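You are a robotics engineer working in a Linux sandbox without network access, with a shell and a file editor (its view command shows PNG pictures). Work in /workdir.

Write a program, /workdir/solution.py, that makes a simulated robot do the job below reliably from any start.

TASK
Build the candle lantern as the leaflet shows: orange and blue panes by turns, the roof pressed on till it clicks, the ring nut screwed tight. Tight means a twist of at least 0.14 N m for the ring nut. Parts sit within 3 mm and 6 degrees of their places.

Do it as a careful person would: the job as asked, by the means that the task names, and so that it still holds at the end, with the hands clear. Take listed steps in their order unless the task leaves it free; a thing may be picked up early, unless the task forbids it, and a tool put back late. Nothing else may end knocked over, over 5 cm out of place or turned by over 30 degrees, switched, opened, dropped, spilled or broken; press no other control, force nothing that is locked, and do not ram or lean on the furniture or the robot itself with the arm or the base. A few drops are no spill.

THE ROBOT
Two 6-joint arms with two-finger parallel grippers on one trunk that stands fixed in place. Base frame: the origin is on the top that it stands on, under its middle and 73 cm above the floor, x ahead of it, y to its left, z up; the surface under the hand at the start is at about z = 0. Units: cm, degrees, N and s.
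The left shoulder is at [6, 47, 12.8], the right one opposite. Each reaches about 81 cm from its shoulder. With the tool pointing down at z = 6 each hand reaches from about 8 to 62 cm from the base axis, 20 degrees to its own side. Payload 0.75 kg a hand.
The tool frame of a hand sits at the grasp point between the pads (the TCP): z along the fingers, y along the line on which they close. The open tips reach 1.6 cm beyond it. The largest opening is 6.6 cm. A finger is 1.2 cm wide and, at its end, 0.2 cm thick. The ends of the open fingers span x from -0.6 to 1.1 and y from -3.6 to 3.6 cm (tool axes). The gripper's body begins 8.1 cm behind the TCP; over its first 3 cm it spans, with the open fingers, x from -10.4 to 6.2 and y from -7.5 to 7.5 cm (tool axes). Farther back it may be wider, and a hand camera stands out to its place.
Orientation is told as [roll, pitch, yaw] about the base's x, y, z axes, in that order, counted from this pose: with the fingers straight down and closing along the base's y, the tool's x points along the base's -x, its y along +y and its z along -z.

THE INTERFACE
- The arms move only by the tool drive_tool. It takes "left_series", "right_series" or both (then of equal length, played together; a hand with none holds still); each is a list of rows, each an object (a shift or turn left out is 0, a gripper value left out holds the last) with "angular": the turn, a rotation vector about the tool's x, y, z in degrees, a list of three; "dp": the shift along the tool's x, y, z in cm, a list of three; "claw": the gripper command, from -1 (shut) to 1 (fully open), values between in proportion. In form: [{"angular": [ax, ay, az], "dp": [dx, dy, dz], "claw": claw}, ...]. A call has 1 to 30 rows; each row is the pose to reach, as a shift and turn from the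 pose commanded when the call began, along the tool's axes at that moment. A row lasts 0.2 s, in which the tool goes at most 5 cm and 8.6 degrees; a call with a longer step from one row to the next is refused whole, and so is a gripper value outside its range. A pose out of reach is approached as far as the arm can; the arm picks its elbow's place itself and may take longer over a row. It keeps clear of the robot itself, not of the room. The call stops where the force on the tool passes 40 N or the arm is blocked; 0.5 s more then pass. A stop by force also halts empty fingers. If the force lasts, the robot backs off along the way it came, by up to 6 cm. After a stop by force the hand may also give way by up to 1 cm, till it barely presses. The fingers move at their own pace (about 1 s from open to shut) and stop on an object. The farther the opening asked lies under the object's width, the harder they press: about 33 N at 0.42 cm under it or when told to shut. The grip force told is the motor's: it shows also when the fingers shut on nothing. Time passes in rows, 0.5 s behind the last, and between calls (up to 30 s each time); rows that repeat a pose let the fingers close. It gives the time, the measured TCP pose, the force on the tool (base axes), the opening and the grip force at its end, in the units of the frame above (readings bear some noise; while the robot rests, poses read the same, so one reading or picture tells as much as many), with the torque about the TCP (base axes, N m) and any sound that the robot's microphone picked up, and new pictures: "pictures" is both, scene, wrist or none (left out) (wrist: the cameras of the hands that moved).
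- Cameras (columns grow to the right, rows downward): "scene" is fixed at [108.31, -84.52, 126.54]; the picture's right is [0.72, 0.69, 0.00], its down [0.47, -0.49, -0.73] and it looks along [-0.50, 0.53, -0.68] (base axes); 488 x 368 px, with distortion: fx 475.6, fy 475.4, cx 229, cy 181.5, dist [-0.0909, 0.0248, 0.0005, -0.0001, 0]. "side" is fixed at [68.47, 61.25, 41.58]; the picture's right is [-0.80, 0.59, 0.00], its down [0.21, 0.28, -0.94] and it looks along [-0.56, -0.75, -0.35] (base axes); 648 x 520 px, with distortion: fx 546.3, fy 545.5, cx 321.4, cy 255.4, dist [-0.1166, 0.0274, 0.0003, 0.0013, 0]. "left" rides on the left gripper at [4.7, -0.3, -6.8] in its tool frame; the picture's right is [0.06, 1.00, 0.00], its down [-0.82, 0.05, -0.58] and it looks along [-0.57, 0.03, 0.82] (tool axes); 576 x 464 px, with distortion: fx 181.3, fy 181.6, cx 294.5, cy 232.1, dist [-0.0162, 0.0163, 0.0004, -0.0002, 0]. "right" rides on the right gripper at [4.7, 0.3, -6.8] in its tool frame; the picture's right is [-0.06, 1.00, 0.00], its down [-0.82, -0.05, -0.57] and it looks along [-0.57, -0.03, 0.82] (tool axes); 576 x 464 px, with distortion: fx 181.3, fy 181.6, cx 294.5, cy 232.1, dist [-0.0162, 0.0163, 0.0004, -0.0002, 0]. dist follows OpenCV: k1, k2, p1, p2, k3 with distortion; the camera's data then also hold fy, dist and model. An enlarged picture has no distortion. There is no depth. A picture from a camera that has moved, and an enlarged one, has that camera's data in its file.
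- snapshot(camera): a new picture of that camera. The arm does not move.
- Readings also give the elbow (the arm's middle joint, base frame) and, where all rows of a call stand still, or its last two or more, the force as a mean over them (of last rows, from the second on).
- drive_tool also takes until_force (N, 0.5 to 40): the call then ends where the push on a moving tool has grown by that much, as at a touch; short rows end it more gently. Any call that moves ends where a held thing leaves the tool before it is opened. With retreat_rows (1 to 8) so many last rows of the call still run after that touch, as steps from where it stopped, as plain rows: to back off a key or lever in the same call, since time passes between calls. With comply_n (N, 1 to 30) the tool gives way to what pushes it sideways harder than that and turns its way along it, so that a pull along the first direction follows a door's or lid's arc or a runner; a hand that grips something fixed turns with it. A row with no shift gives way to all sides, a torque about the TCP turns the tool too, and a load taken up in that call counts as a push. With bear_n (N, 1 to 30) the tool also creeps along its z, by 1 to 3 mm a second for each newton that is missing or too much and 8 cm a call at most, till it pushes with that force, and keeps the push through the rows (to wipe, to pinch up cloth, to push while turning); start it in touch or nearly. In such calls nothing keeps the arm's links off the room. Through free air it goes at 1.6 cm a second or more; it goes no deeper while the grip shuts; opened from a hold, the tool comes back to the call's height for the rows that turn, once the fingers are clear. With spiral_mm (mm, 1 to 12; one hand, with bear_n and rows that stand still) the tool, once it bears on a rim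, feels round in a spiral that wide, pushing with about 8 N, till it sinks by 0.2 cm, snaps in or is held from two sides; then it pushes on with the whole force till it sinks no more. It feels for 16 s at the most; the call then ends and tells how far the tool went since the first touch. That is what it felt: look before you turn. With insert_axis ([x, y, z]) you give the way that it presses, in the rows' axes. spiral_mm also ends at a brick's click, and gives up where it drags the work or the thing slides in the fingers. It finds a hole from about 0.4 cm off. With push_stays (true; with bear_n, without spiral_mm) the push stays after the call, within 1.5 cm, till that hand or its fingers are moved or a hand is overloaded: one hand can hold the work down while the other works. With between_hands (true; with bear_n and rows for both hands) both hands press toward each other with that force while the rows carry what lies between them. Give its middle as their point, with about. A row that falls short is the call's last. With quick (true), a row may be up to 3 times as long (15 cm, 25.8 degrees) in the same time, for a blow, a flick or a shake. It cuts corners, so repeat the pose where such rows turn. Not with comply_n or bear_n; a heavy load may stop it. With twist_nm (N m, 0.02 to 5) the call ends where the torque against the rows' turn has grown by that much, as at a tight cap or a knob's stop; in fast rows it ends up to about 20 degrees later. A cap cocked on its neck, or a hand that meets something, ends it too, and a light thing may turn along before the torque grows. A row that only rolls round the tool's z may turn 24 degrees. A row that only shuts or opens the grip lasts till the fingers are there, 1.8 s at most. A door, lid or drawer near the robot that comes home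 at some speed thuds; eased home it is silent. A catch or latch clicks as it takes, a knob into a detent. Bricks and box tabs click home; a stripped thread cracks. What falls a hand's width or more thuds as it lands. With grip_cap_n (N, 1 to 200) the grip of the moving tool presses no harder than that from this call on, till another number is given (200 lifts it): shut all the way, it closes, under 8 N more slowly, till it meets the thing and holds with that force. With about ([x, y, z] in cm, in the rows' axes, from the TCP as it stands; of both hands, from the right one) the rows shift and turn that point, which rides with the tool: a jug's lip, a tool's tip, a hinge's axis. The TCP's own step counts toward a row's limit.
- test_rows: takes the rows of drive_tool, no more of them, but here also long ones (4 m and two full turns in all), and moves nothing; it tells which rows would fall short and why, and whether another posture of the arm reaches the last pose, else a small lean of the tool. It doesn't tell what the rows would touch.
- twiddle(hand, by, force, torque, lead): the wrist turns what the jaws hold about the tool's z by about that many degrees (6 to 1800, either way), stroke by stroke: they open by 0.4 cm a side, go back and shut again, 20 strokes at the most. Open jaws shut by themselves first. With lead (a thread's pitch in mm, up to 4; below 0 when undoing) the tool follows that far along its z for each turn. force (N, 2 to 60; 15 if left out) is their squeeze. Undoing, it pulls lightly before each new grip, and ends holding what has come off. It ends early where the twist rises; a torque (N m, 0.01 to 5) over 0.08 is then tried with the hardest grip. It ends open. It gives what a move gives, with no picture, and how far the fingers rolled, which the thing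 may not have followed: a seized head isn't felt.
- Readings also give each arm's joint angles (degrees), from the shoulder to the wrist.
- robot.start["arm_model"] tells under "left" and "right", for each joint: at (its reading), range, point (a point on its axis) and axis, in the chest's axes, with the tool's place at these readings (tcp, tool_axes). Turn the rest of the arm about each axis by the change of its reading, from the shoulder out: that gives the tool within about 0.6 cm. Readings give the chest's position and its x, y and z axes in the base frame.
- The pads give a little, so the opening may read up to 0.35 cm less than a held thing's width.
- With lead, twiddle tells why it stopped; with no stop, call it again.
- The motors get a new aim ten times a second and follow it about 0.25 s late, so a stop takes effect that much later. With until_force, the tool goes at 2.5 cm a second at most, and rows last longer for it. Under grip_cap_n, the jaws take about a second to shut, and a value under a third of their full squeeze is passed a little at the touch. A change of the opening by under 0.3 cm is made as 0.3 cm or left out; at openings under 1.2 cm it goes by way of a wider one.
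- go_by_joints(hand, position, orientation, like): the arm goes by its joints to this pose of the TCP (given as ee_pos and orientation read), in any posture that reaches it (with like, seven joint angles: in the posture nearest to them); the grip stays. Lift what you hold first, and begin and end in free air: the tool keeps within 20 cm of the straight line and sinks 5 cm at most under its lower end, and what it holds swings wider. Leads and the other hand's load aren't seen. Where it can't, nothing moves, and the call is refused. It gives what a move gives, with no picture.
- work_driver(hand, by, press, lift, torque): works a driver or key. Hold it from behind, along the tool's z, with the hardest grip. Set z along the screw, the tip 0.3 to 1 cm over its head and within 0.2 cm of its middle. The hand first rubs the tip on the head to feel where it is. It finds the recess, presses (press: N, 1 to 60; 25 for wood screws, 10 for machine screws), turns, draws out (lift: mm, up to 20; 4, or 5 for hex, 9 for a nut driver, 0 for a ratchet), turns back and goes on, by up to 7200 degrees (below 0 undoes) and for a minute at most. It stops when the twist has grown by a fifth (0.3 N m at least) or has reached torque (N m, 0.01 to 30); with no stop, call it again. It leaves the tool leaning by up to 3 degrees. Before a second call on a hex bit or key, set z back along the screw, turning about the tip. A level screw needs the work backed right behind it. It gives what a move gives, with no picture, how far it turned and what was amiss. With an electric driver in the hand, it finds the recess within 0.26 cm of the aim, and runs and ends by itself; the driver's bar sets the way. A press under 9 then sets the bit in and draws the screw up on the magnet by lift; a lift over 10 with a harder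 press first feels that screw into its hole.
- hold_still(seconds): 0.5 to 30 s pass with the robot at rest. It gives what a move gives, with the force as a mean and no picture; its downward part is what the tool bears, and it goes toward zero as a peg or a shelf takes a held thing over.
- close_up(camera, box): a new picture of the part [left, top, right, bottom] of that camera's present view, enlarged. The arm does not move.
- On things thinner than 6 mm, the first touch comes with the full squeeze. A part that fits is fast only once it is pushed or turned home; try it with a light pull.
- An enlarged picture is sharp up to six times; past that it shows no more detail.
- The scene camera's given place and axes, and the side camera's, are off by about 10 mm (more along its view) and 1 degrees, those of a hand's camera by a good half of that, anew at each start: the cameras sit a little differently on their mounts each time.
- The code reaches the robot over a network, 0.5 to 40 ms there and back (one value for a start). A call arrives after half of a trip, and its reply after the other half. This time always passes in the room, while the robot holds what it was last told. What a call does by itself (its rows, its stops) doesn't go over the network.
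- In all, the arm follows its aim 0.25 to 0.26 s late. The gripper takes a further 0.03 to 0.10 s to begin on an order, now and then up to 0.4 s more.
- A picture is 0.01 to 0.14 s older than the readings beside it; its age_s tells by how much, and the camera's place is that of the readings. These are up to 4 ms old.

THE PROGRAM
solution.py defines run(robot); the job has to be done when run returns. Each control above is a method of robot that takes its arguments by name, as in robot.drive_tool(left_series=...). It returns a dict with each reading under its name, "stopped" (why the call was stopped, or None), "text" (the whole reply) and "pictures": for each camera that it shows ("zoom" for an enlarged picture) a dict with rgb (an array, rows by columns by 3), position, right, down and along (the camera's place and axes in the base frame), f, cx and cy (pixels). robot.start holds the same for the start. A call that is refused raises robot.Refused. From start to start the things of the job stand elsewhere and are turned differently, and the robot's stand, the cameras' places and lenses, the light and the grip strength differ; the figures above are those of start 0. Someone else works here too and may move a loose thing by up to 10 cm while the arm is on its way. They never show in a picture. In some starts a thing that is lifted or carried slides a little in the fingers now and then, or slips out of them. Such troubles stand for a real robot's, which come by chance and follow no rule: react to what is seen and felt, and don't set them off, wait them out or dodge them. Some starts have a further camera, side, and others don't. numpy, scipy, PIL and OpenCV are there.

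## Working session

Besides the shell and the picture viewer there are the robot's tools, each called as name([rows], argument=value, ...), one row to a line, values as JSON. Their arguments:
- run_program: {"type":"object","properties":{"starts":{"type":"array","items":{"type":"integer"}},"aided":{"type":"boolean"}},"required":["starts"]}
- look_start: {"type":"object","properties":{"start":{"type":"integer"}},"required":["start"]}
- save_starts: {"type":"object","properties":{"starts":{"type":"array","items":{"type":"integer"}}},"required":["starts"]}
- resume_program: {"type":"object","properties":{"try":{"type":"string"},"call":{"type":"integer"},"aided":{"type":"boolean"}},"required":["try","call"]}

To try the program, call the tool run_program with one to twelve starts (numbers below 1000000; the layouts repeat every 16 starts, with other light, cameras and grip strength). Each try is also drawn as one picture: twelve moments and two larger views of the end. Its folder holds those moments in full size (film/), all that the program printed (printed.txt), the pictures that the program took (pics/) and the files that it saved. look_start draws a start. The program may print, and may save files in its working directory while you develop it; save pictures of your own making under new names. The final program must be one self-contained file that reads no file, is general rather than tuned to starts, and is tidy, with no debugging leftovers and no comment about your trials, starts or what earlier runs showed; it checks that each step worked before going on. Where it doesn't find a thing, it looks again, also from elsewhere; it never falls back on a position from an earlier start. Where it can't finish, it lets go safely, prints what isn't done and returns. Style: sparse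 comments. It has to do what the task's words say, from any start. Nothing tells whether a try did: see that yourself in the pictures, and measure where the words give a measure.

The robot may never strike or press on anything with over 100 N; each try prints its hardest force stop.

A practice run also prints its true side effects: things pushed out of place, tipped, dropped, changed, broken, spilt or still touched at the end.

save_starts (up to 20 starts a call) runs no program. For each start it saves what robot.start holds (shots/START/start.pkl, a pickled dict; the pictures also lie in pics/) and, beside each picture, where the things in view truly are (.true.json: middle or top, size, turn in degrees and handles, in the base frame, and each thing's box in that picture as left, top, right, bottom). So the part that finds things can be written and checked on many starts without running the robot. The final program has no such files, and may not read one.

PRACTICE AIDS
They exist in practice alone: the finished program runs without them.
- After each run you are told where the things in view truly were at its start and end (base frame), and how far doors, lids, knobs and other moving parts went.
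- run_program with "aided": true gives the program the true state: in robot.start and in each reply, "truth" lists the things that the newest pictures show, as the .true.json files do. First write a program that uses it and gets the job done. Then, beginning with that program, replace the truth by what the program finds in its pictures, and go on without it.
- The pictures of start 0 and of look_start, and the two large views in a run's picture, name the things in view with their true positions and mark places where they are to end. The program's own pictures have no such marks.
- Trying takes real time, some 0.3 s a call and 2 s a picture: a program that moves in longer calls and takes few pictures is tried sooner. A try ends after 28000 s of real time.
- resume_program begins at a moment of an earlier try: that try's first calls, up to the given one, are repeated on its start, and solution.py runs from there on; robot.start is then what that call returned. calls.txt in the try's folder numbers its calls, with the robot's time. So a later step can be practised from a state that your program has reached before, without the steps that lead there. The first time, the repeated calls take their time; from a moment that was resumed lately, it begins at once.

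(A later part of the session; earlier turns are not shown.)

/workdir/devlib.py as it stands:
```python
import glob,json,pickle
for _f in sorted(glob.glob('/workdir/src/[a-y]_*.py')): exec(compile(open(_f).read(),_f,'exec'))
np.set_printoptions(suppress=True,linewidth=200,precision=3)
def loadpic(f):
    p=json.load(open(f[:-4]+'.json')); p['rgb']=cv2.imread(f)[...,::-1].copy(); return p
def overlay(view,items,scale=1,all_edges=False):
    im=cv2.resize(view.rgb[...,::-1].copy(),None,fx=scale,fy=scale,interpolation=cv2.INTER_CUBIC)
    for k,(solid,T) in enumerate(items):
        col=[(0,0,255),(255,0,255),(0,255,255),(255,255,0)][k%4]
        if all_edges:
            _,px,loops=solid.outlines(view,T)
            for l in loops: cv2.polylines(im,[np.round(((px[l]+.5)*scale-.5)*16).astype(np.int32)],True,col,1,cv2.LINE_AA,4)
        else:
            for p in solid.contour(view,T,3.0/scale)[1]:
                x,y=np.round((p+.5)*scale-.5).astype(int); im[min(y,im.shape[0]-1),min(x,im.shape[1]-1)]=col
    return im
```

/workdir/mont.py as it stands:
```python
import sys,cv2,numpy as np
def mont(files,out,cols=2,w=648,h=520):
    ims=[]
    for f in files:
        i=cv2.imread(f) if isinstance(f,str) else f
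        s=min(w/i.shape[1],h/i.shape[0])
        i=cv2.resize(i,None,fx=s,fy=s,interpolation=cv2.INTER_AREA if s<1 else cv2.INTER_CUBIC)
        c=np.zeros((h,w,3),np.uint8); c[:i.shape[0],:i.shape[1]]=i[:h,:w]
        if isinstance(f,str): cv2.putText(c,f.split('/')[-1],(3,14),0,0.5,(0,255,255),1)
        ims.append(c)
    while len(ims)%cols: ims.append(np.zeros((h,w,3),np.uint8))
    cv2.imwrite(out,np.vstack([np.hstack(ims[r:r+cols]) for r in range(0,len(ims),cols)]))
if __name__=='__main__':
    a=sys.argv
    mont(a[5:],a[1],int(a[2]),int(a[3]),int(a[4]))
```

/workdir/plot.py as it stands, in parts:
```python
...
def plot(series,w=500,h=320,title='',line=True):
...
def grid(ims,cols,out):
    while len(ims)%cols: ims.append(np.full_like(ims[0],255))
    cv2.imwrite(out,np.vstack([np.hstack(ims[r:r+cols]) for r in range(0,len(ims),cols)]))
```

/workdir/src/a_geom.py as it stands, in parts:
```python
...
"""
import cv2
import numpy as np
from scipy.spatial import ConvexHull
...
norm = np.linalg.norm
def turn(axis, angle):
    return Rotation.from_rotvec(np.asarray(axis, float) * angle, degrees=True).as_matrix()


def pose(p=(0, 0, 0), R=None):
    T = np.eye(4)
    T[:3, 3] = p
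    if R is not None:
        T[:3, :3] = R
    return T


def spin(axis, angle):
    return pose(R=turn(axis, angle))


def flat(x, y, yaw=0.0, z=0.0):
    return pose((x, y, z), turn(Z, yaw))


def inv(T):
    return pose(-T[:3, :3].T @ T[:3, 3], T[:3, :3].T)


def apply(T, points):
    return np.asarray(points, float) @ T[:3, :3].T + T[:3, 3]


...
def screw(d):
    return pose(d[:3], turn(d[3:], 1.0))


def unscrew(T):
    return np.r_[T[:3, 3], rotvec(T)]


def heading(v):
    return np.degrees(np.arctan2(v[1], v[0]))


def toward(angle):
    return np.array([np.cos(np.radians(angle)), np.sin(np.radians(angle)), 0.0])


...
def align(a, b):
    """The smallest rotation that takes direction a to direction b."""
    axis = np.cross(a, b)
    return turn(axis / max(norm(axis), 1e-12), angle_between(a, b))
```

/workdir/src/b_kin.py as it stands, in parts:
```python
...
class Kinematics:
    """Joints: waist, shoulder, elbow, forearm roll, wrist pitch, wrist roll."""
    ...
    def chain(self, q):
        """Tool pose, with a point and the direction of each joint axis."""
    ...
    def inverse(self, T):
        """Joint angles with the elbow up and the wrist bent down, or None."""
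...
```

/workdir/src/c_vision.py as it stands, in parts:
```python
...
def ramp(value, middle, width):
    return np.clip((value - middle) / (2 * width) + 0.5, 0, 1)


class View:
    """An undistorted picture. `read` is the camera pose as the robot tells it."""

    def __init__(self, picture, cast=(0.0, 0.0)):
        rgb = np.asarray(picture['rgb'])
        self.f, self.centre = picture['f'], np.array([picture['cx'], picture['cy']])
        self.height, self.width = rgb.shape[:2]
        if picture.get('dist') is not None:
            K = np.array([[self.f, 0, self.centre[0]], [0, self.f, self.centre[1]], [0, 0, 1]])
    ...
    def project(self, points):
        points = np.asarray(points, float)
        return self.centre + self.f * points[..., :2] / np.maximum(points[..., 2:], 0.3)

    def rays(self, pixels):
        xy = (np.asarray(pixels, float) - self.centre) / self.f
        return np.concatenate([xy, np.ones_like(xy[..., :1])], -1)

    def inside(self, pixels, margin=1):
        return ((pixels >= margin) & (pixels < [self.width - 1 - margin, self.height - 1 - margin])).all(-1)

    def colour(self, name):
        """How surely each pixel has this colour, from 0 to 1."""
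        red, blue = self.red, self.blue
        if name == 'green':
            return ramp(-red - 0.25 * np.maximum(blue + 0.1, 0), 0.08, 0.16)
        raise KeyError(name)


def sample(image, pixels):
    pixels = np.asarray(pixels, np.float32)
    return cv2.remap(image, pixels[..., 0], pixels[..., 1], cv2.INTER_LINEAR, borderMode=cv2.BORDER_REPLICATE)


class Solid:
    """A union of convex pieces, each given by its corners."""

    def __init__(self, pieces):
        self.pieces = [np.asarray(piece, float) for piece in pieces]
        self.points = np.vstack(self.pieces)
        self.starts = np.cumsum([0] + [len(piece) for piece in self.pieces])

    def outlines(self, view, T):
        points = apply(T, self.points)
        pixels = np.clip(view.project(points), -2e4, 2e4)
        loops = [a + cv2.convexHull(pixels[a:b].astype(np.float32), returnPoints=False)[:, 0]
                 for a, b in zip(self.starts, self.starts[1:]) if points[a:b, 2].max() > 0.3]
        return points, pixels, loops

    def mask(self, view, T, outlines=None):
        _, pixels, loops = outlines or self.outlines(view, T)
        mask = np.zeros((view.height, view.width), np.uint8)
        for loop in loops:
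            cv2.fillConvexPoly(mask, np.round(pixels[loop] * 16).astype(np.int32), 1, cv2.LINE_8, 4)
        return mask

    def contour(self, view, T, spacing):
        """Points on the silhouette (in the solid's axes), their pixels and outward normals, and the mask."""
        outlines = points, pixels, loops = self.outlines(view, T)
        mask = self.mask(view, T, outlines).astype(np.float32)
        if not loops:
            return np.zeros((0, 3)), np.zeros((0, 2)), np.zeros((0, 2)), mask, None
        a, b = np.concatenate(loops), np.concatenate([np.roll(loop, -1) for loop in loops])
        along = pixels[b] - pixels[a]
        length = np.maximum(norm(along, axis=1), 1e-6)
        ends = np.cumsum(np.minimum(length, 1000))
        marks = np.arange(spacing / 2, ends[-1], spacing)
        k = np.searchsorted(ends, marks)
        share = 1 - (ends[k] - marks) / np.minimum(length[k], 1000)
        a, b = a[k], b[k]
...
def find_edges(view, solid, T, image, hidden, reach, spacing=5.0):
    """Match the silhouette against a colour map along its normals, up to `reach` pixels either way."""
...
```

View /workdir/tmp/m1.png

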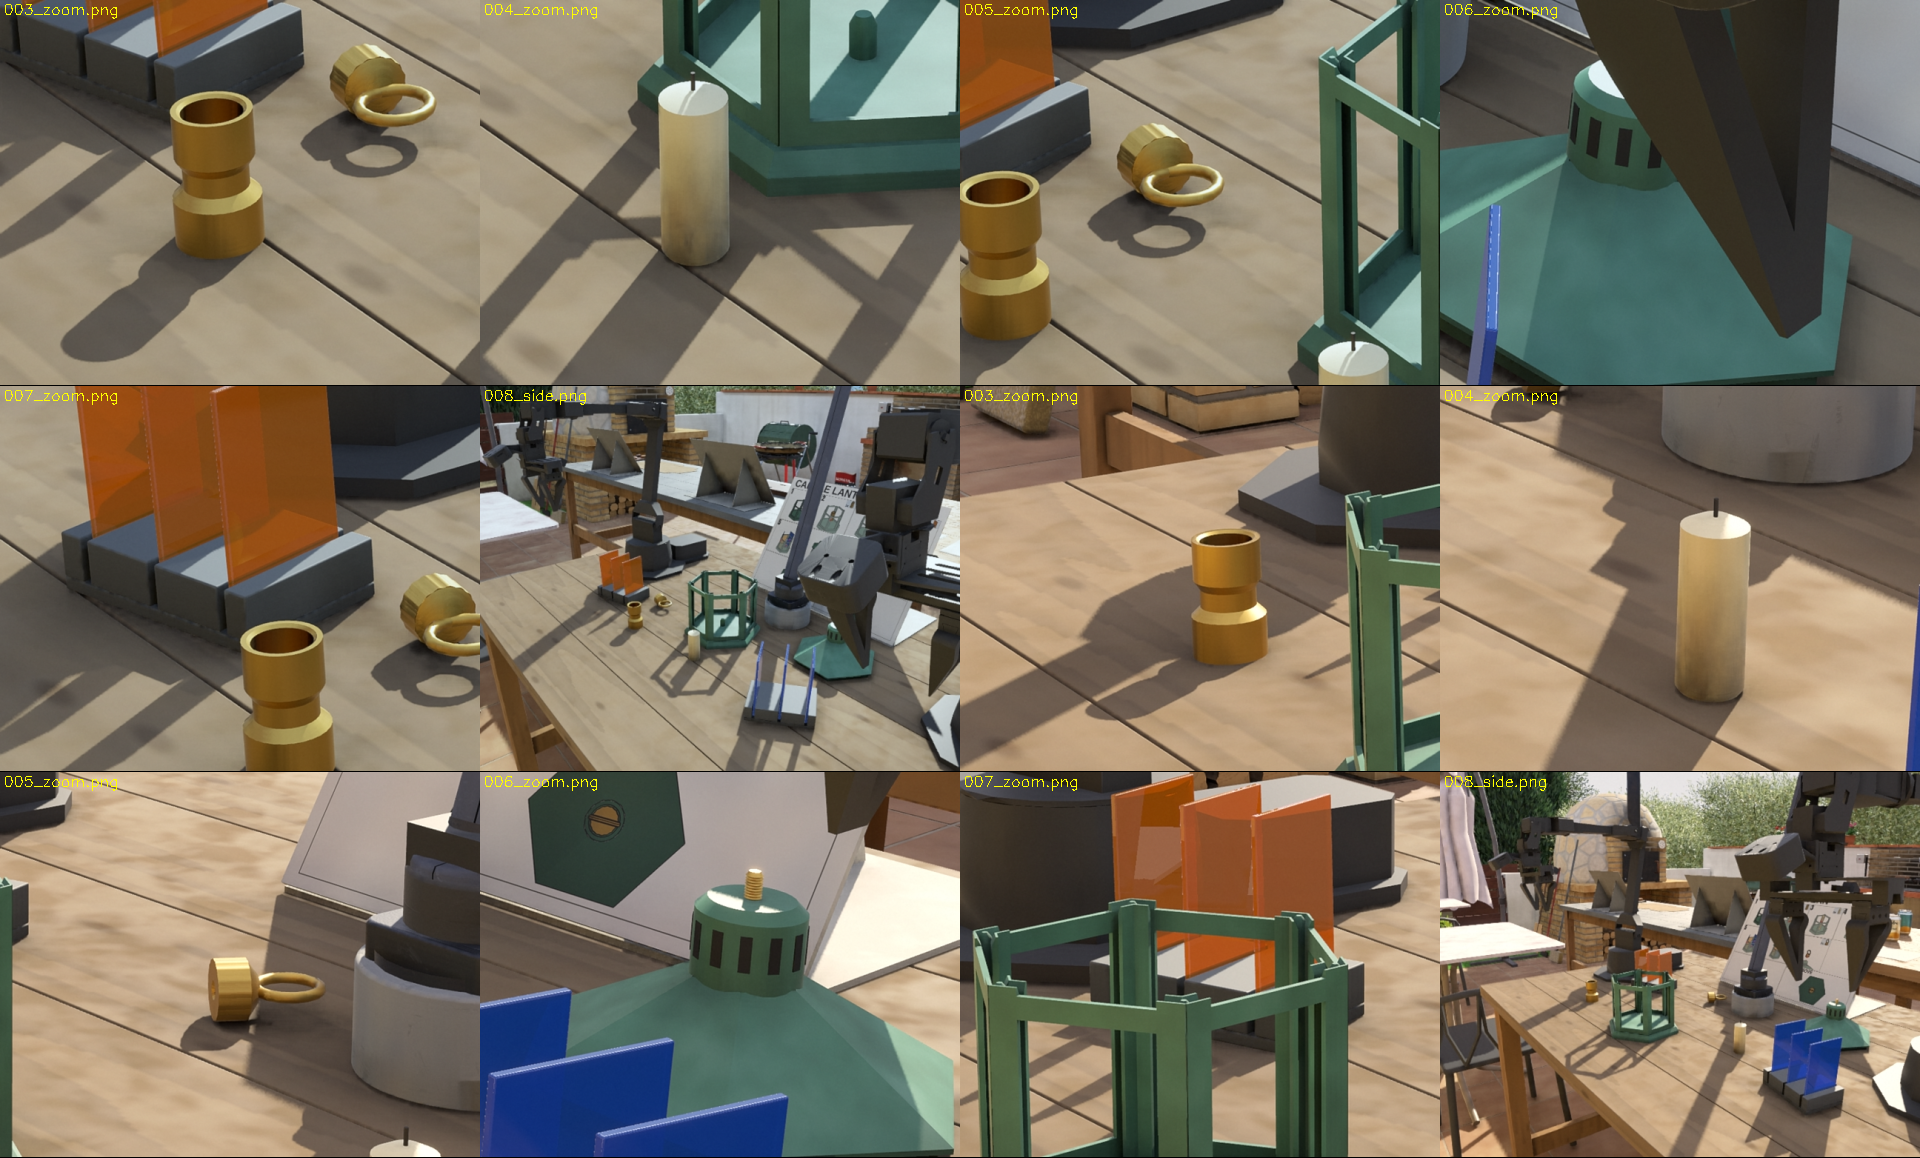

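```bash
cd /workdir; cat >> devlib.py <<'E'
def rectify(v,T,o,a,b,size=2.0,N=500,step=.2,gain=1.0):
    g=np.linspace(0,size,N); pts=np.array(o)+g[None,:,None]*np.array(a)+g[::-1,None,None]*np.array(b)
    px=v.project(apply(T,pts)).astype(np.float32); im=cv2.remap(v.rgb[...,::-1].copy(),px[...,0],px[...,1],cv2.INTER_CUBIC)
    im=cv2.convertScaleAbs(im,alpha=gain)
    for i,t in enumerate(np.arange(0,size+.01,step)):
        k=int(t/size*(N-1))
        if i%2==0: cv2.putText(im,'%.1f'%(np.dot(o,a)+t),(k-10,N-4),0,.4,(0,255,255)); cv2.putText(im,'%.1f'%(np.dot(o,b)+t),(2,N-k+4),0,.4,(0,255,255))
        for u in np.arange(0,size+.01,step): cv2.circle(im,(k,N-1-int(u/size*(N-1))),1,(0,0,255),-1)
    return im
E
cat > /tmp/t.py <<'E'
import sys; sys.path.insert(0,'/workdir')
from devlib import *
out=[]
def side(f,c,px,z,size,step=.5,yaw=None,z0=-.5):
    v=View(loadpic(f)); Tc=inv(v.read); P=apply(Tc,[c[0],c[1],z])
    if px is not None: Tc=pose(R=align(P,v.rays(np.array(px,float))))@Tc
    d=np.array(c)-v.read[:2,3]; W=flat(c[0],c[1],heading(d)-90 if yaw is None else yaw)
    out.append(rectify(v,Tc@W,[-size/2,0,z0],X,Z,size,560,step))
k=648/480
side('runs/009_start15/pics/003_zoom.png',[27.3,-29.8],[(1226-960)*k,(539-386)*k],5.2,7)
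side('runs/009_start15/pics/004_zoom.png',[19,14.5],[(1716-1440)*k,(498-386)*k],5.8,7)
side('runs/009_start15/pics/005_zoom.png',[2.3,-9.7],[267*k,(988-772)*k],1.35,7,yaw=-121-90,z0=-2)
side('runs/009_start15/pics/006_zoom.png',[-1.2,21.7],[(754-480)*k,(871-772)*k],8.4,7,z0=2.5)
side('runs/002_start0/pics/007_zoom.png',[4.3,16.1],[997-648,97],8.4,18,1,yaw=95+60,z0=-5)
side('runs/009_start15/pics/008_side.png',[0,0],None,0,70,5,z0=-5)
cv2.imwrite('tmp/m1.png',np.vstack([np.hstack(out[:3]),np.hstack(out[3:6])]))
E
python3 /tmp/t.py
```

```text
(no output)
```

View /workdir/tmp/m1.png

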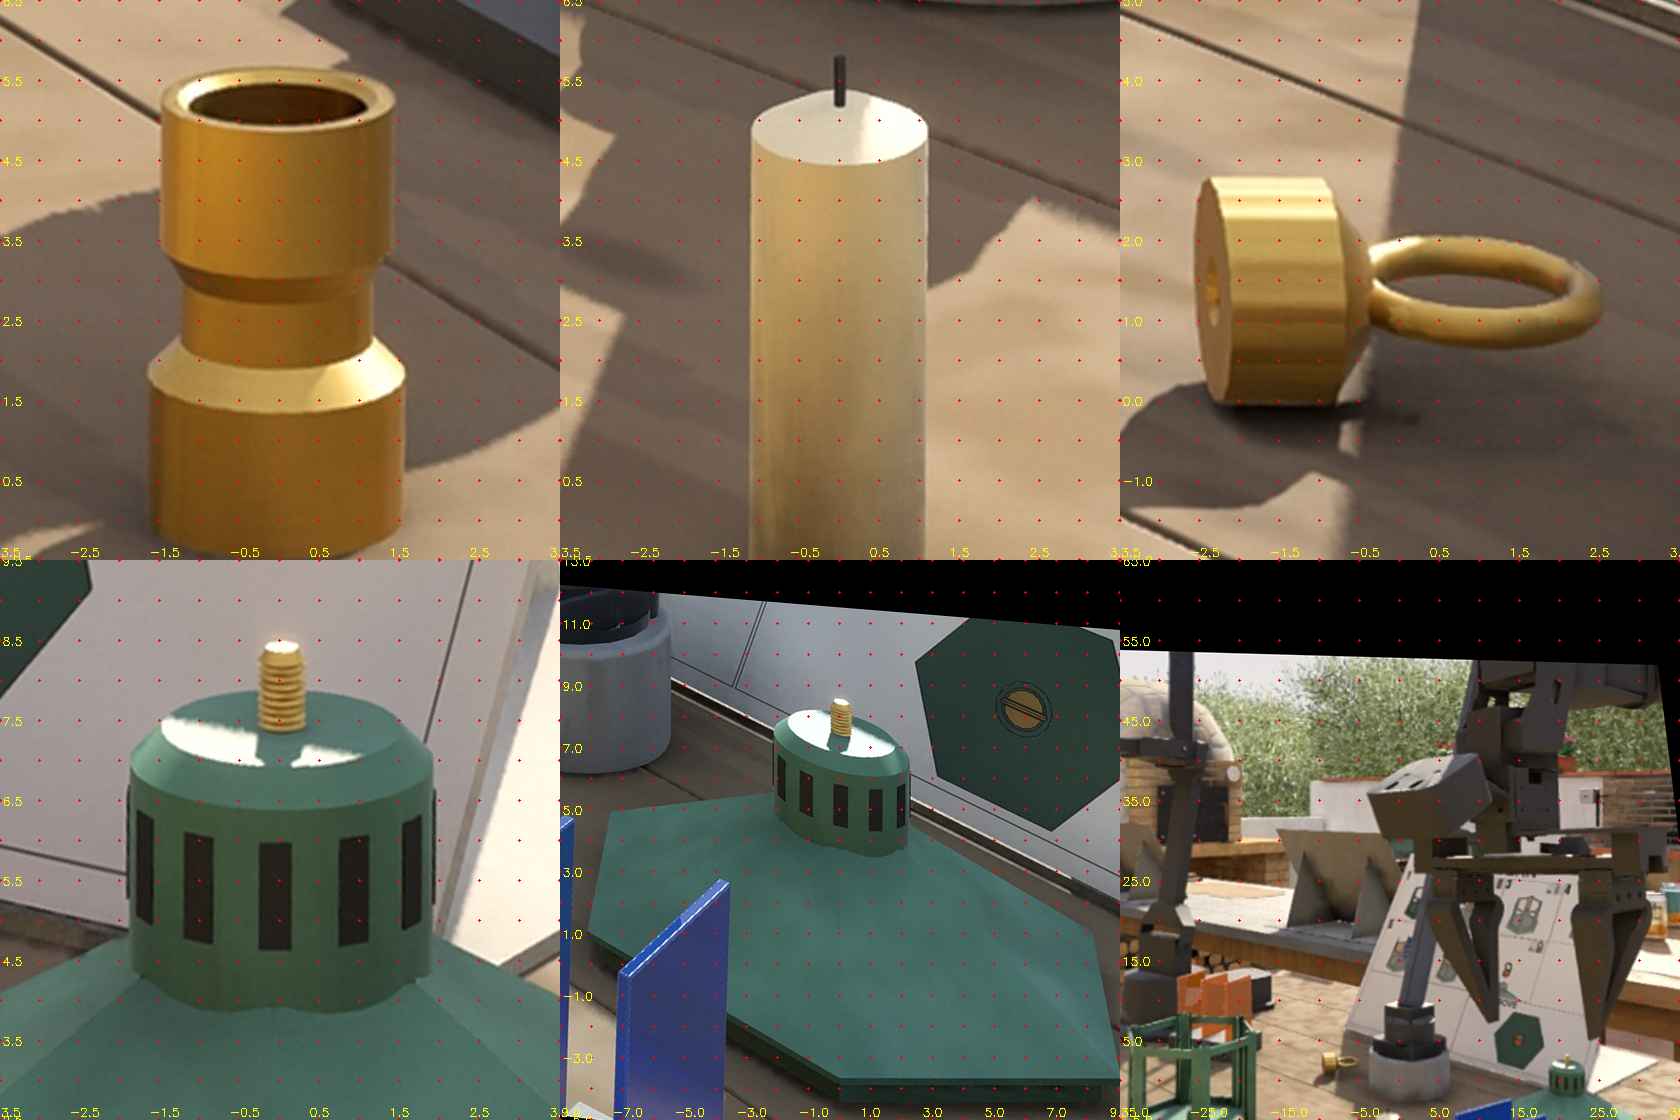

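```bash
cd /workdir
cat > /tmp/t.py <<'E'
import sys; sys.path.insert(0,'/workdir')
from devlib import *
from plot import *
rows=[]
for s in (4,7,13):
  W,L=pickle.load(open(f'tmp/cal{s}.pkl','rb'))
  for side in('right','left'):
    K=Kinematics([6,47 if side=='left' else -47,12.8]); D=[l for l in L if l['side']==side]
    for a,l in zip(D,D[1:]):
        qc=K.inverse(l['cmd']); q=l['j']; _,pts,ax=K.chain(qc)
        mid=[(pts[0]+pts[2])/2,(pts[2]+pts[3])/2,apply(l['cmd'],[-1,0,-12])]; m=[.8,.7,.7]
        g=np.array([sum(m[i]*np.cross(mid[i]-pts[j],-Z)@ax[j] for i in range(3) if i>=[0,0,1,2,2,2][j]) for j in range(6)])/10
        rows.append(np.r_[q-qc,qc-K.inverse(a['cmd']),g,qc])
R=np.array(rows); ims=[]
for j in range(6):
    up=R[:,6+j]>2; dn=R[:,6+j]<-2
    ims.append(plot([(R[up,12+j] if j else R[up,6],R[up,j]),(R[dn,12+j] if j else R[dn,6],R[dn,j])],line=False,title=f'joint {j} blue: +dir',w=420,h=300))
    print(j,[(np.polyfit(R[k,12+j],R[k,j],1).round(3) if j else 0,R[k,j].mean().round(2),R[k,j].std().round(2)) for k in(up,dn)])
grid(ims,3,'tmp/m1.png')
import re
A=[];B=[]
for f in glob.glob('runs/005*/printed.txt'):
    for l in open(f):
        m=re.match(r'\w+ (\w+) cmd \[(.*?)\].*dq \[(.*?)\] F \[(.*?)\]',l)
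        if m: print(m[1],m[3],m[4]) if 0 else 0
E
python3 /tmp/t.py
```

```text
0 [(0, np.float64(-0.13), np.float64(0.1)), (0, np.float64(0.14), np.float64(0.1))]
1 [(array([ 0.092, -0.228]), np.float64(0.37), np.float64(0.21)), (array([0.26 , 0.922]), np.float64(2.23), np.float64(0.35))]
2 [(array([ 0.035, -0.332]), np.float64(-0.22), np.float64(0.23)), (array([-0.134,  1.123]), np.float64(0.71), np.float64(0.34))]
3 [(array([ 0.952, -0.115]), np.float64(-0.16), np.float64(0.15)), (array([0.827, 0.14 ]), np.float64(0.21), np.float64(0.15))]
4 [(array([ 0.188, -0.202]), np.float64(-0.2), np.float64(0.22)), (array([0.638, 0.255]), np.float64(0.32), np.float64(0.21))]
5 [(array([-5.445, -0.226]), np.float64(-0.24), np.float64(0.19)), (array([0.901, 0.244]), np.float64(0.24), np.float64(0.16))]
```

View /workdir/tmp/m1.png

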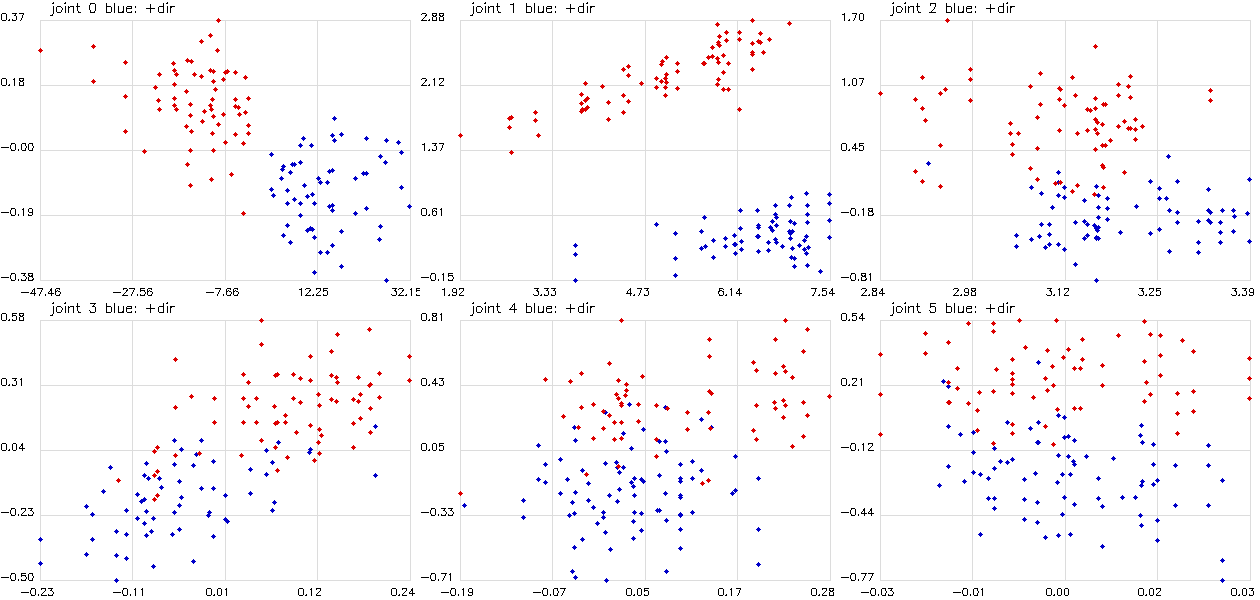

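```bash
cd /workdir; python3 - <<'E'
s=open('src/a_geom.py').read()
s=s.replace("""    return Rotation.from_rotvec(np.asarray(axis, float) * angle, degrees=True).as_matrix()""","""    return cv2.Rodrigues(np.asarray(axis, float) * np.radians(angle))[0]""")
open('src/a_geom.py','w').write(s)
s=open('src/c_vision.py').read()
a=s.index("    def colour(self, name):"); b=s.index("def sample(")
s=s[:a]+'''    def colour(self, name):
        """How surely each pixel has this colour, from 0 to 1."""
        red, blue = self.red, self.blue
        if name == 'green':
            return ramp(-red - 0.25 * np.maximum(blue + 0.1, 0), 0.08, 0.16)
        if name == 'orange':
            return ramp(red, 0.36, 0.12)
        if name == 'blue':
            return ramp(blue, 0.2, 0.2)
        if name == 'brass':
            return ramp(-blue, 0.5, 0.15)
        raise KeyError(name)


'''+s[b:]
s+='''

def fit_outline(view, solid, start, image, hidden, slack, reaches, prior=None):
    """Refine a solid's pose in the camera's axes.

    `slack` is how far the pose may lie from `prior`, along and about the solid's own axes.
    """
    prior = start if prior is None else prior
    stiffness = np.diag(np.r_[1 / np.square(slack), 1 / 0.6 ** 2])
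    T, swell, information, share, count = start, 0.0, np.zeros((7, 7)), 0.0, 0
    for reach in reaches:
        own, found, normal, strength, _ = find_edges(view, solid, T, image, hidden, reach)
        count = len(own)
        if count < 8:
            return Fit(T, np.zeros((6, 6)), 0.0, count)
        trust = ramp(strength, 0.3, 0.15) * min(1.0, 80 / count)
        scale = max(0.8, reach / 4)
        for _ in range(4):
            seen = apply(T, own)
            miss = ((found - view.project(seen)) * normal).sum(1) - swell
            slope = view.f / seen[:, 2:] * np.c_[normal, -(normal * seen[:, :2]).sum(1) / seen[:, 2]] @ T[:3, :3]
            J = np.c_[slope, np.radians(np.cross(own, slope)), np.ones(count)]
            weight = trust / (scale ** 2 + miss ** 2)
            information = J.T @ (J * weight[:, None])
            offset = np.r_[unscrew(inv(prior) @ T), swell]
            step = np.linalg.solve(information + stiffness, J.T @ (weight * miss) - stiffness @ offset)
            T, swell = T @ screw(step[:6]), swell + step[6]
        share = np.mean((strength > 0.25) & (np.abs(miss) < 1.8))
    information = information[:6, :6] - np.outer(information[6, :6], information[6, :6]) / (information + stiffness)[6, 6]
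    return Fit(T, information, share, count)


def overlap_shift(view, solid, T, image, hidden, reach):
    """Swing the solid about the camera to where its mask best covers the colour."""
    shrink = max(1.0, reach / 25)
    small = dict(dsize=None, fx=1 / shrink, fy=1 / shrink, interpolation=cv2.INTER_AREA)
    gain = image - 0.4 if hidden is None else (image - 0.4) * (1 - hidden)
    mask = cv2.resize(solid.mask(view, T).astype(np.float32), **small)
    if mask.sum() < 1:
        return T, 0.0
    pad = int(reach / shrink)
    gain = cv2.copyMakeBorder(cv2.resize(gain, **small), pad, pad, pad, pad, cv2.BORDER_CONSTANT)
    _, best, _, place = cv2.minMaxLoc(cv2.matchTemplate(gain, mask, cv2.TM_CCORR))
    middle = apply(T, solid.middle)
    moved = view.rays(view.project(middle) + (np.array(place) - pad) * shrink)
    return pose(R=align(middle, moved)) @ T, best * shrink ** 2
'''
s=s.replace('''class View:''','''Fit = namedtuple('Fit', 'pose information share count')


class View:''',1)
s=s.replace('''        self.starts = np.cumsum([0] + [len(piece) for piece in self.pieces])
''','''        self.starts = np.cumsum([0] + [len(piece) for piece in self.pieces])
        self.middle = (self.points.min(0) + self.points.max(0)) / 2

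    @cached_property
    def hulls(self):
        return [ConvexHull(piece) for piece in self.pieces]

    @cached_property
    def planes(self):
        planes = [np.unique(hull.equations.round(4), axis=0) for hull in self.hulls]
        return np.vstack(planes), np.cumsum([0] + [len(p) for p in planes[:-1]])

    @cached_property
    def skin(self):
        """Points spread over the surface, about 1.3 cm apart."""
        points = []
        for hull in self.hulls:
            for a, b, c in hull.points[hull.simplices]:
                n = int(max(norm(a - b), norm(b - c), norm(c - a)) / 0.9) + 1
                i, j = np.triu_indices(n + 1)
                points.append(a + np.outer(i / n, b - a) + np.outer((n - j) / n, c - a))
        points = np.vstack([self.points] + points)
        return points[np.unique(np.round(points / 1.3), axis=0, return_index=True)[1]]

    def distance(self, points):
        """Lower bound on each point's distance from the solid; negative inside."""
        planes, starts = self.planes
        return np.maximum.reduceat(points @ planes[:, :3].T + planes[:, 3], starts, axis=1).min(1)
''')
open('src/c_vision.py','w').write(s)
s=open('src/a_geom.py').read()
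s=s.replace("import cv2\n","from collections import namedtuple\nfrom functools import cached_property, lru_cache\n\nimport cv2\n")
open('src/a_geom.py','w').write(s)
E
cat > src/d_shapes.py <<'E'


# ---------------------------------------------------------------- shapes (origin under the middle, z up)

def box(xs, ys, zs):
    return [(x, y, z) for x in xs for y in ys for z in zs]


def lathe(*profile, sides=24):
    return [toward(360 * k / sides) * r + Z * z for r, z in profile for k in range(sides)]


def hexagon(*profile):
    return [toward(30 + 60 * k) * a / np.cos(np.pi / 6) + Z * z for a, z in profile for k in range(6)]


def around(pieces):
    return [apply(spin(Z, 60 * k), piece) for k in range(6) for piece in pieces]


def corner_strip(section, sign):
    return [(a, sign * s, z) for a, z in section for s in (2.51, a * np.tan(np.pi / 6))]


def ring(radius, tube, height, segments=16):
    def section(k):
        out = turn(Y, 360 * k / segments) @ X
        return [Z * height + out * (radius + tube * c) + Y * tube * s for c, s, _ in map(toward, range(0, 360, 45))]
    return [section(k) + section(k + 1) for k in range(segments)]


FLOOR, FRAME_TOP, RAIL_TOP, SLOT_APOTHEM = 1.4, 11.5, 11.2, 5.72
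PEG_TOP, CUP_FLOOR, HOLDER_TOP, PANE_HEIGHT = 2.9, 3.4, 5.2, 10.0
PANE_PITCH, RACK_FLOOR = 4.0, 0.6
CHIMNEY_TOP, STUD_TOP, RING_MIDDLE = 7.4, 8.4, 3.4

STILE = (6.12, FLOOR), (5.92, FLOOR), (5.92, RAIL_TOP), (6.04, FRAME_TOP), (6.12, FRAME_TOP)
LIP = (5.32, FLOOR), (5.53, FLOOR), (5.53, RAIL_TOP), (5.39, FRAME_TOP), (5.32, FRAME_TOP)
FRAME = Solid([hexagon((6.93, 0), (6.93, 0.7), (6.38, FLOOR))] + around(
    [corner_strip(section, sign) for section in (STILE, LIP) for sign in (1, -1)]
    + [box((5.92, 6.12), (-2.51, 2.51), zs) for zs in ((FLOOR, 2.3), (10.4, RAIL_TOP))]
    + [np.add(lathe((0.23, FLOOR), (0.23, 11.1), (0.09, 11.4), sides=8), (SLOT_APOTHEM, 3.3, 0))]))
HOLDER = Solid([lathe((1.6, 0), (1.6, 1.8), (1.2, 2.2)), lathe((1.2, 2.2), (1.2, 3.0)),
                lathe((1.2, 3.0), (1.45, 3.4), (1.45, HOLDER_TOP))])
CANDLE = Solid([lathe((1.1, 0), (1.1, 4.95), (0.15, 5.2))])
PANE = Solid([box((-2.95, 2.95), (-0.15, 0.15), (0, PANE_HEIGHT))])
RACK = Solid([box((-3.6, 3.6), (-5.4, 5.4), (0, 2.6))])
ROOF = Solid([hexagon((6.4, 0), (6.4, 0.9)), hexagon((7.05, 0.9), (7.05, 1.2), (1.6, 4.6)),
              lathe((1.9, 4.0), (1.9, 7.0), (1.5, CHIMNEY_TOP))])
NUT = Solid([lathe((1.35, 0), (1.35, 1.4), (0.55, 1.95), sides=16)] + ring(1.26, 0.24, RING_MIDDLE))

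FRAME_BULK = Solid([hexagon((6.93, 0), (6.93, FLOOR))] + around([box((5.5, 6.12), (-3.3, 3.3), (0, FRAME_TOP))]))
ROOF_BULK = Solid([hexagon((7.05, 0), (7.05, 1.2), (1.6, 4.6)), lathe((1.9, 4), (1.9, STUD_TOP), sides=8)])
HOLDER_BULK = Solid([lathe((1.65, 0), (1.55, HOLDER_TOP), sides=8)])
CANDLE_BULK = Solid([lathe((1.15, 0), (1.15, 5.8), sides=8)])
NUT_BULK = Solid([lathe((1.4, 0), (1.4, 1.9), sides=8), box((-1.5, 1.5), (-0.25, 0.25), (1.9, 4.9))])

ARM_FOOT = [lathe((10.5, 0), (10.5, 2), sides=8), lathe((7.5, 0), (7, 9), (4.5, 16), sides=8)]
FIXTURES = Solid([lathe((5.0, 0), (5.0, 5.5), sides=12), lathe((4.0, 0), (3.5, 11), sides=12),
                  lathe((2.3, 10), sides=8) + list(np.add(lathe((2.6, 60), sides=8), (-9, 0, 0)))]
                 + [np.add(piece, (6, y, 0)) for piece in ARM_FOOT for y in (47, -47)])

PALM = Solid([box((-3, 3), (-7.5, 7.5), (-11.3, -8.1)), box((3, 6.2), (-2, 2), (-11.3, -5.6)),
              box((-10.4, -3), (-3, 3), (-15.5, -9)), box((-3.2, 3.2), (-3.2, 3.2), (-22, -11.3))])
FOREARM_BULK = Solid([box((-FOREARM, 1), (-2.6, 2.6), (-2.6, 2.6))])


@lru_cache(maxsize=256)
def fingers(opening):
    """Both fingers in the tool's axes."""
    section = box((-0.3, 0.75), (0, 0.25), (1.6,)) + box((-2.0, 2.2), (0, 3.7), (-5.4,))
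    pieces = [section, box((-2.0, 2.2), (0, 4.0), (-8.1, -5.4))]
    return Solid([np.add(piece, (0, opening / 2, 0)) * (1, sign, 1) for piece in pieces for sign in (1, -1)])
E
cat > /tmp/t.py <<'E'
import sys; sys.path.insert(0,'/workdir')
from devlib import *
from mont import mont
ims=[]
for s,side,m in((7,'right',[-0.71,0.02,-0.23,0,-0.2,0]),(13,'right',[0.18,0.21,0.25,0.31,-0.26,0]),(13,'left',[-0.04,0.07,0.16,-0.02,-0.35,0]),(7,'left',[.5,.21,-.22,-.24,.54,0])):
    d=pickle.load(open(f'/workdir/shots/{s}/start.pkl','rb')); v=View(d['pictures'][side])
    T=pose(d[side+'_ee_pos'],Rotation.from_euler('xyz',d[side+'_orientation'],degrees=True).as_matrix()@DOWN)
    M=screw(np.array(m))@inv(T)@v.read
    F=Solid(fingers(6.6).pieces[:2])
    ims.append(overlay(v,[(F,inv(M))],scale=2,all_edges=True)[300:800,100:1100])
cv2.imwrite('tmp/m1.png',np.vstack([np.hstack(ims[:2]),np.hstack(ims[2:])]))
E
python3 /tmp/t.py
```

```text
(no output)
```

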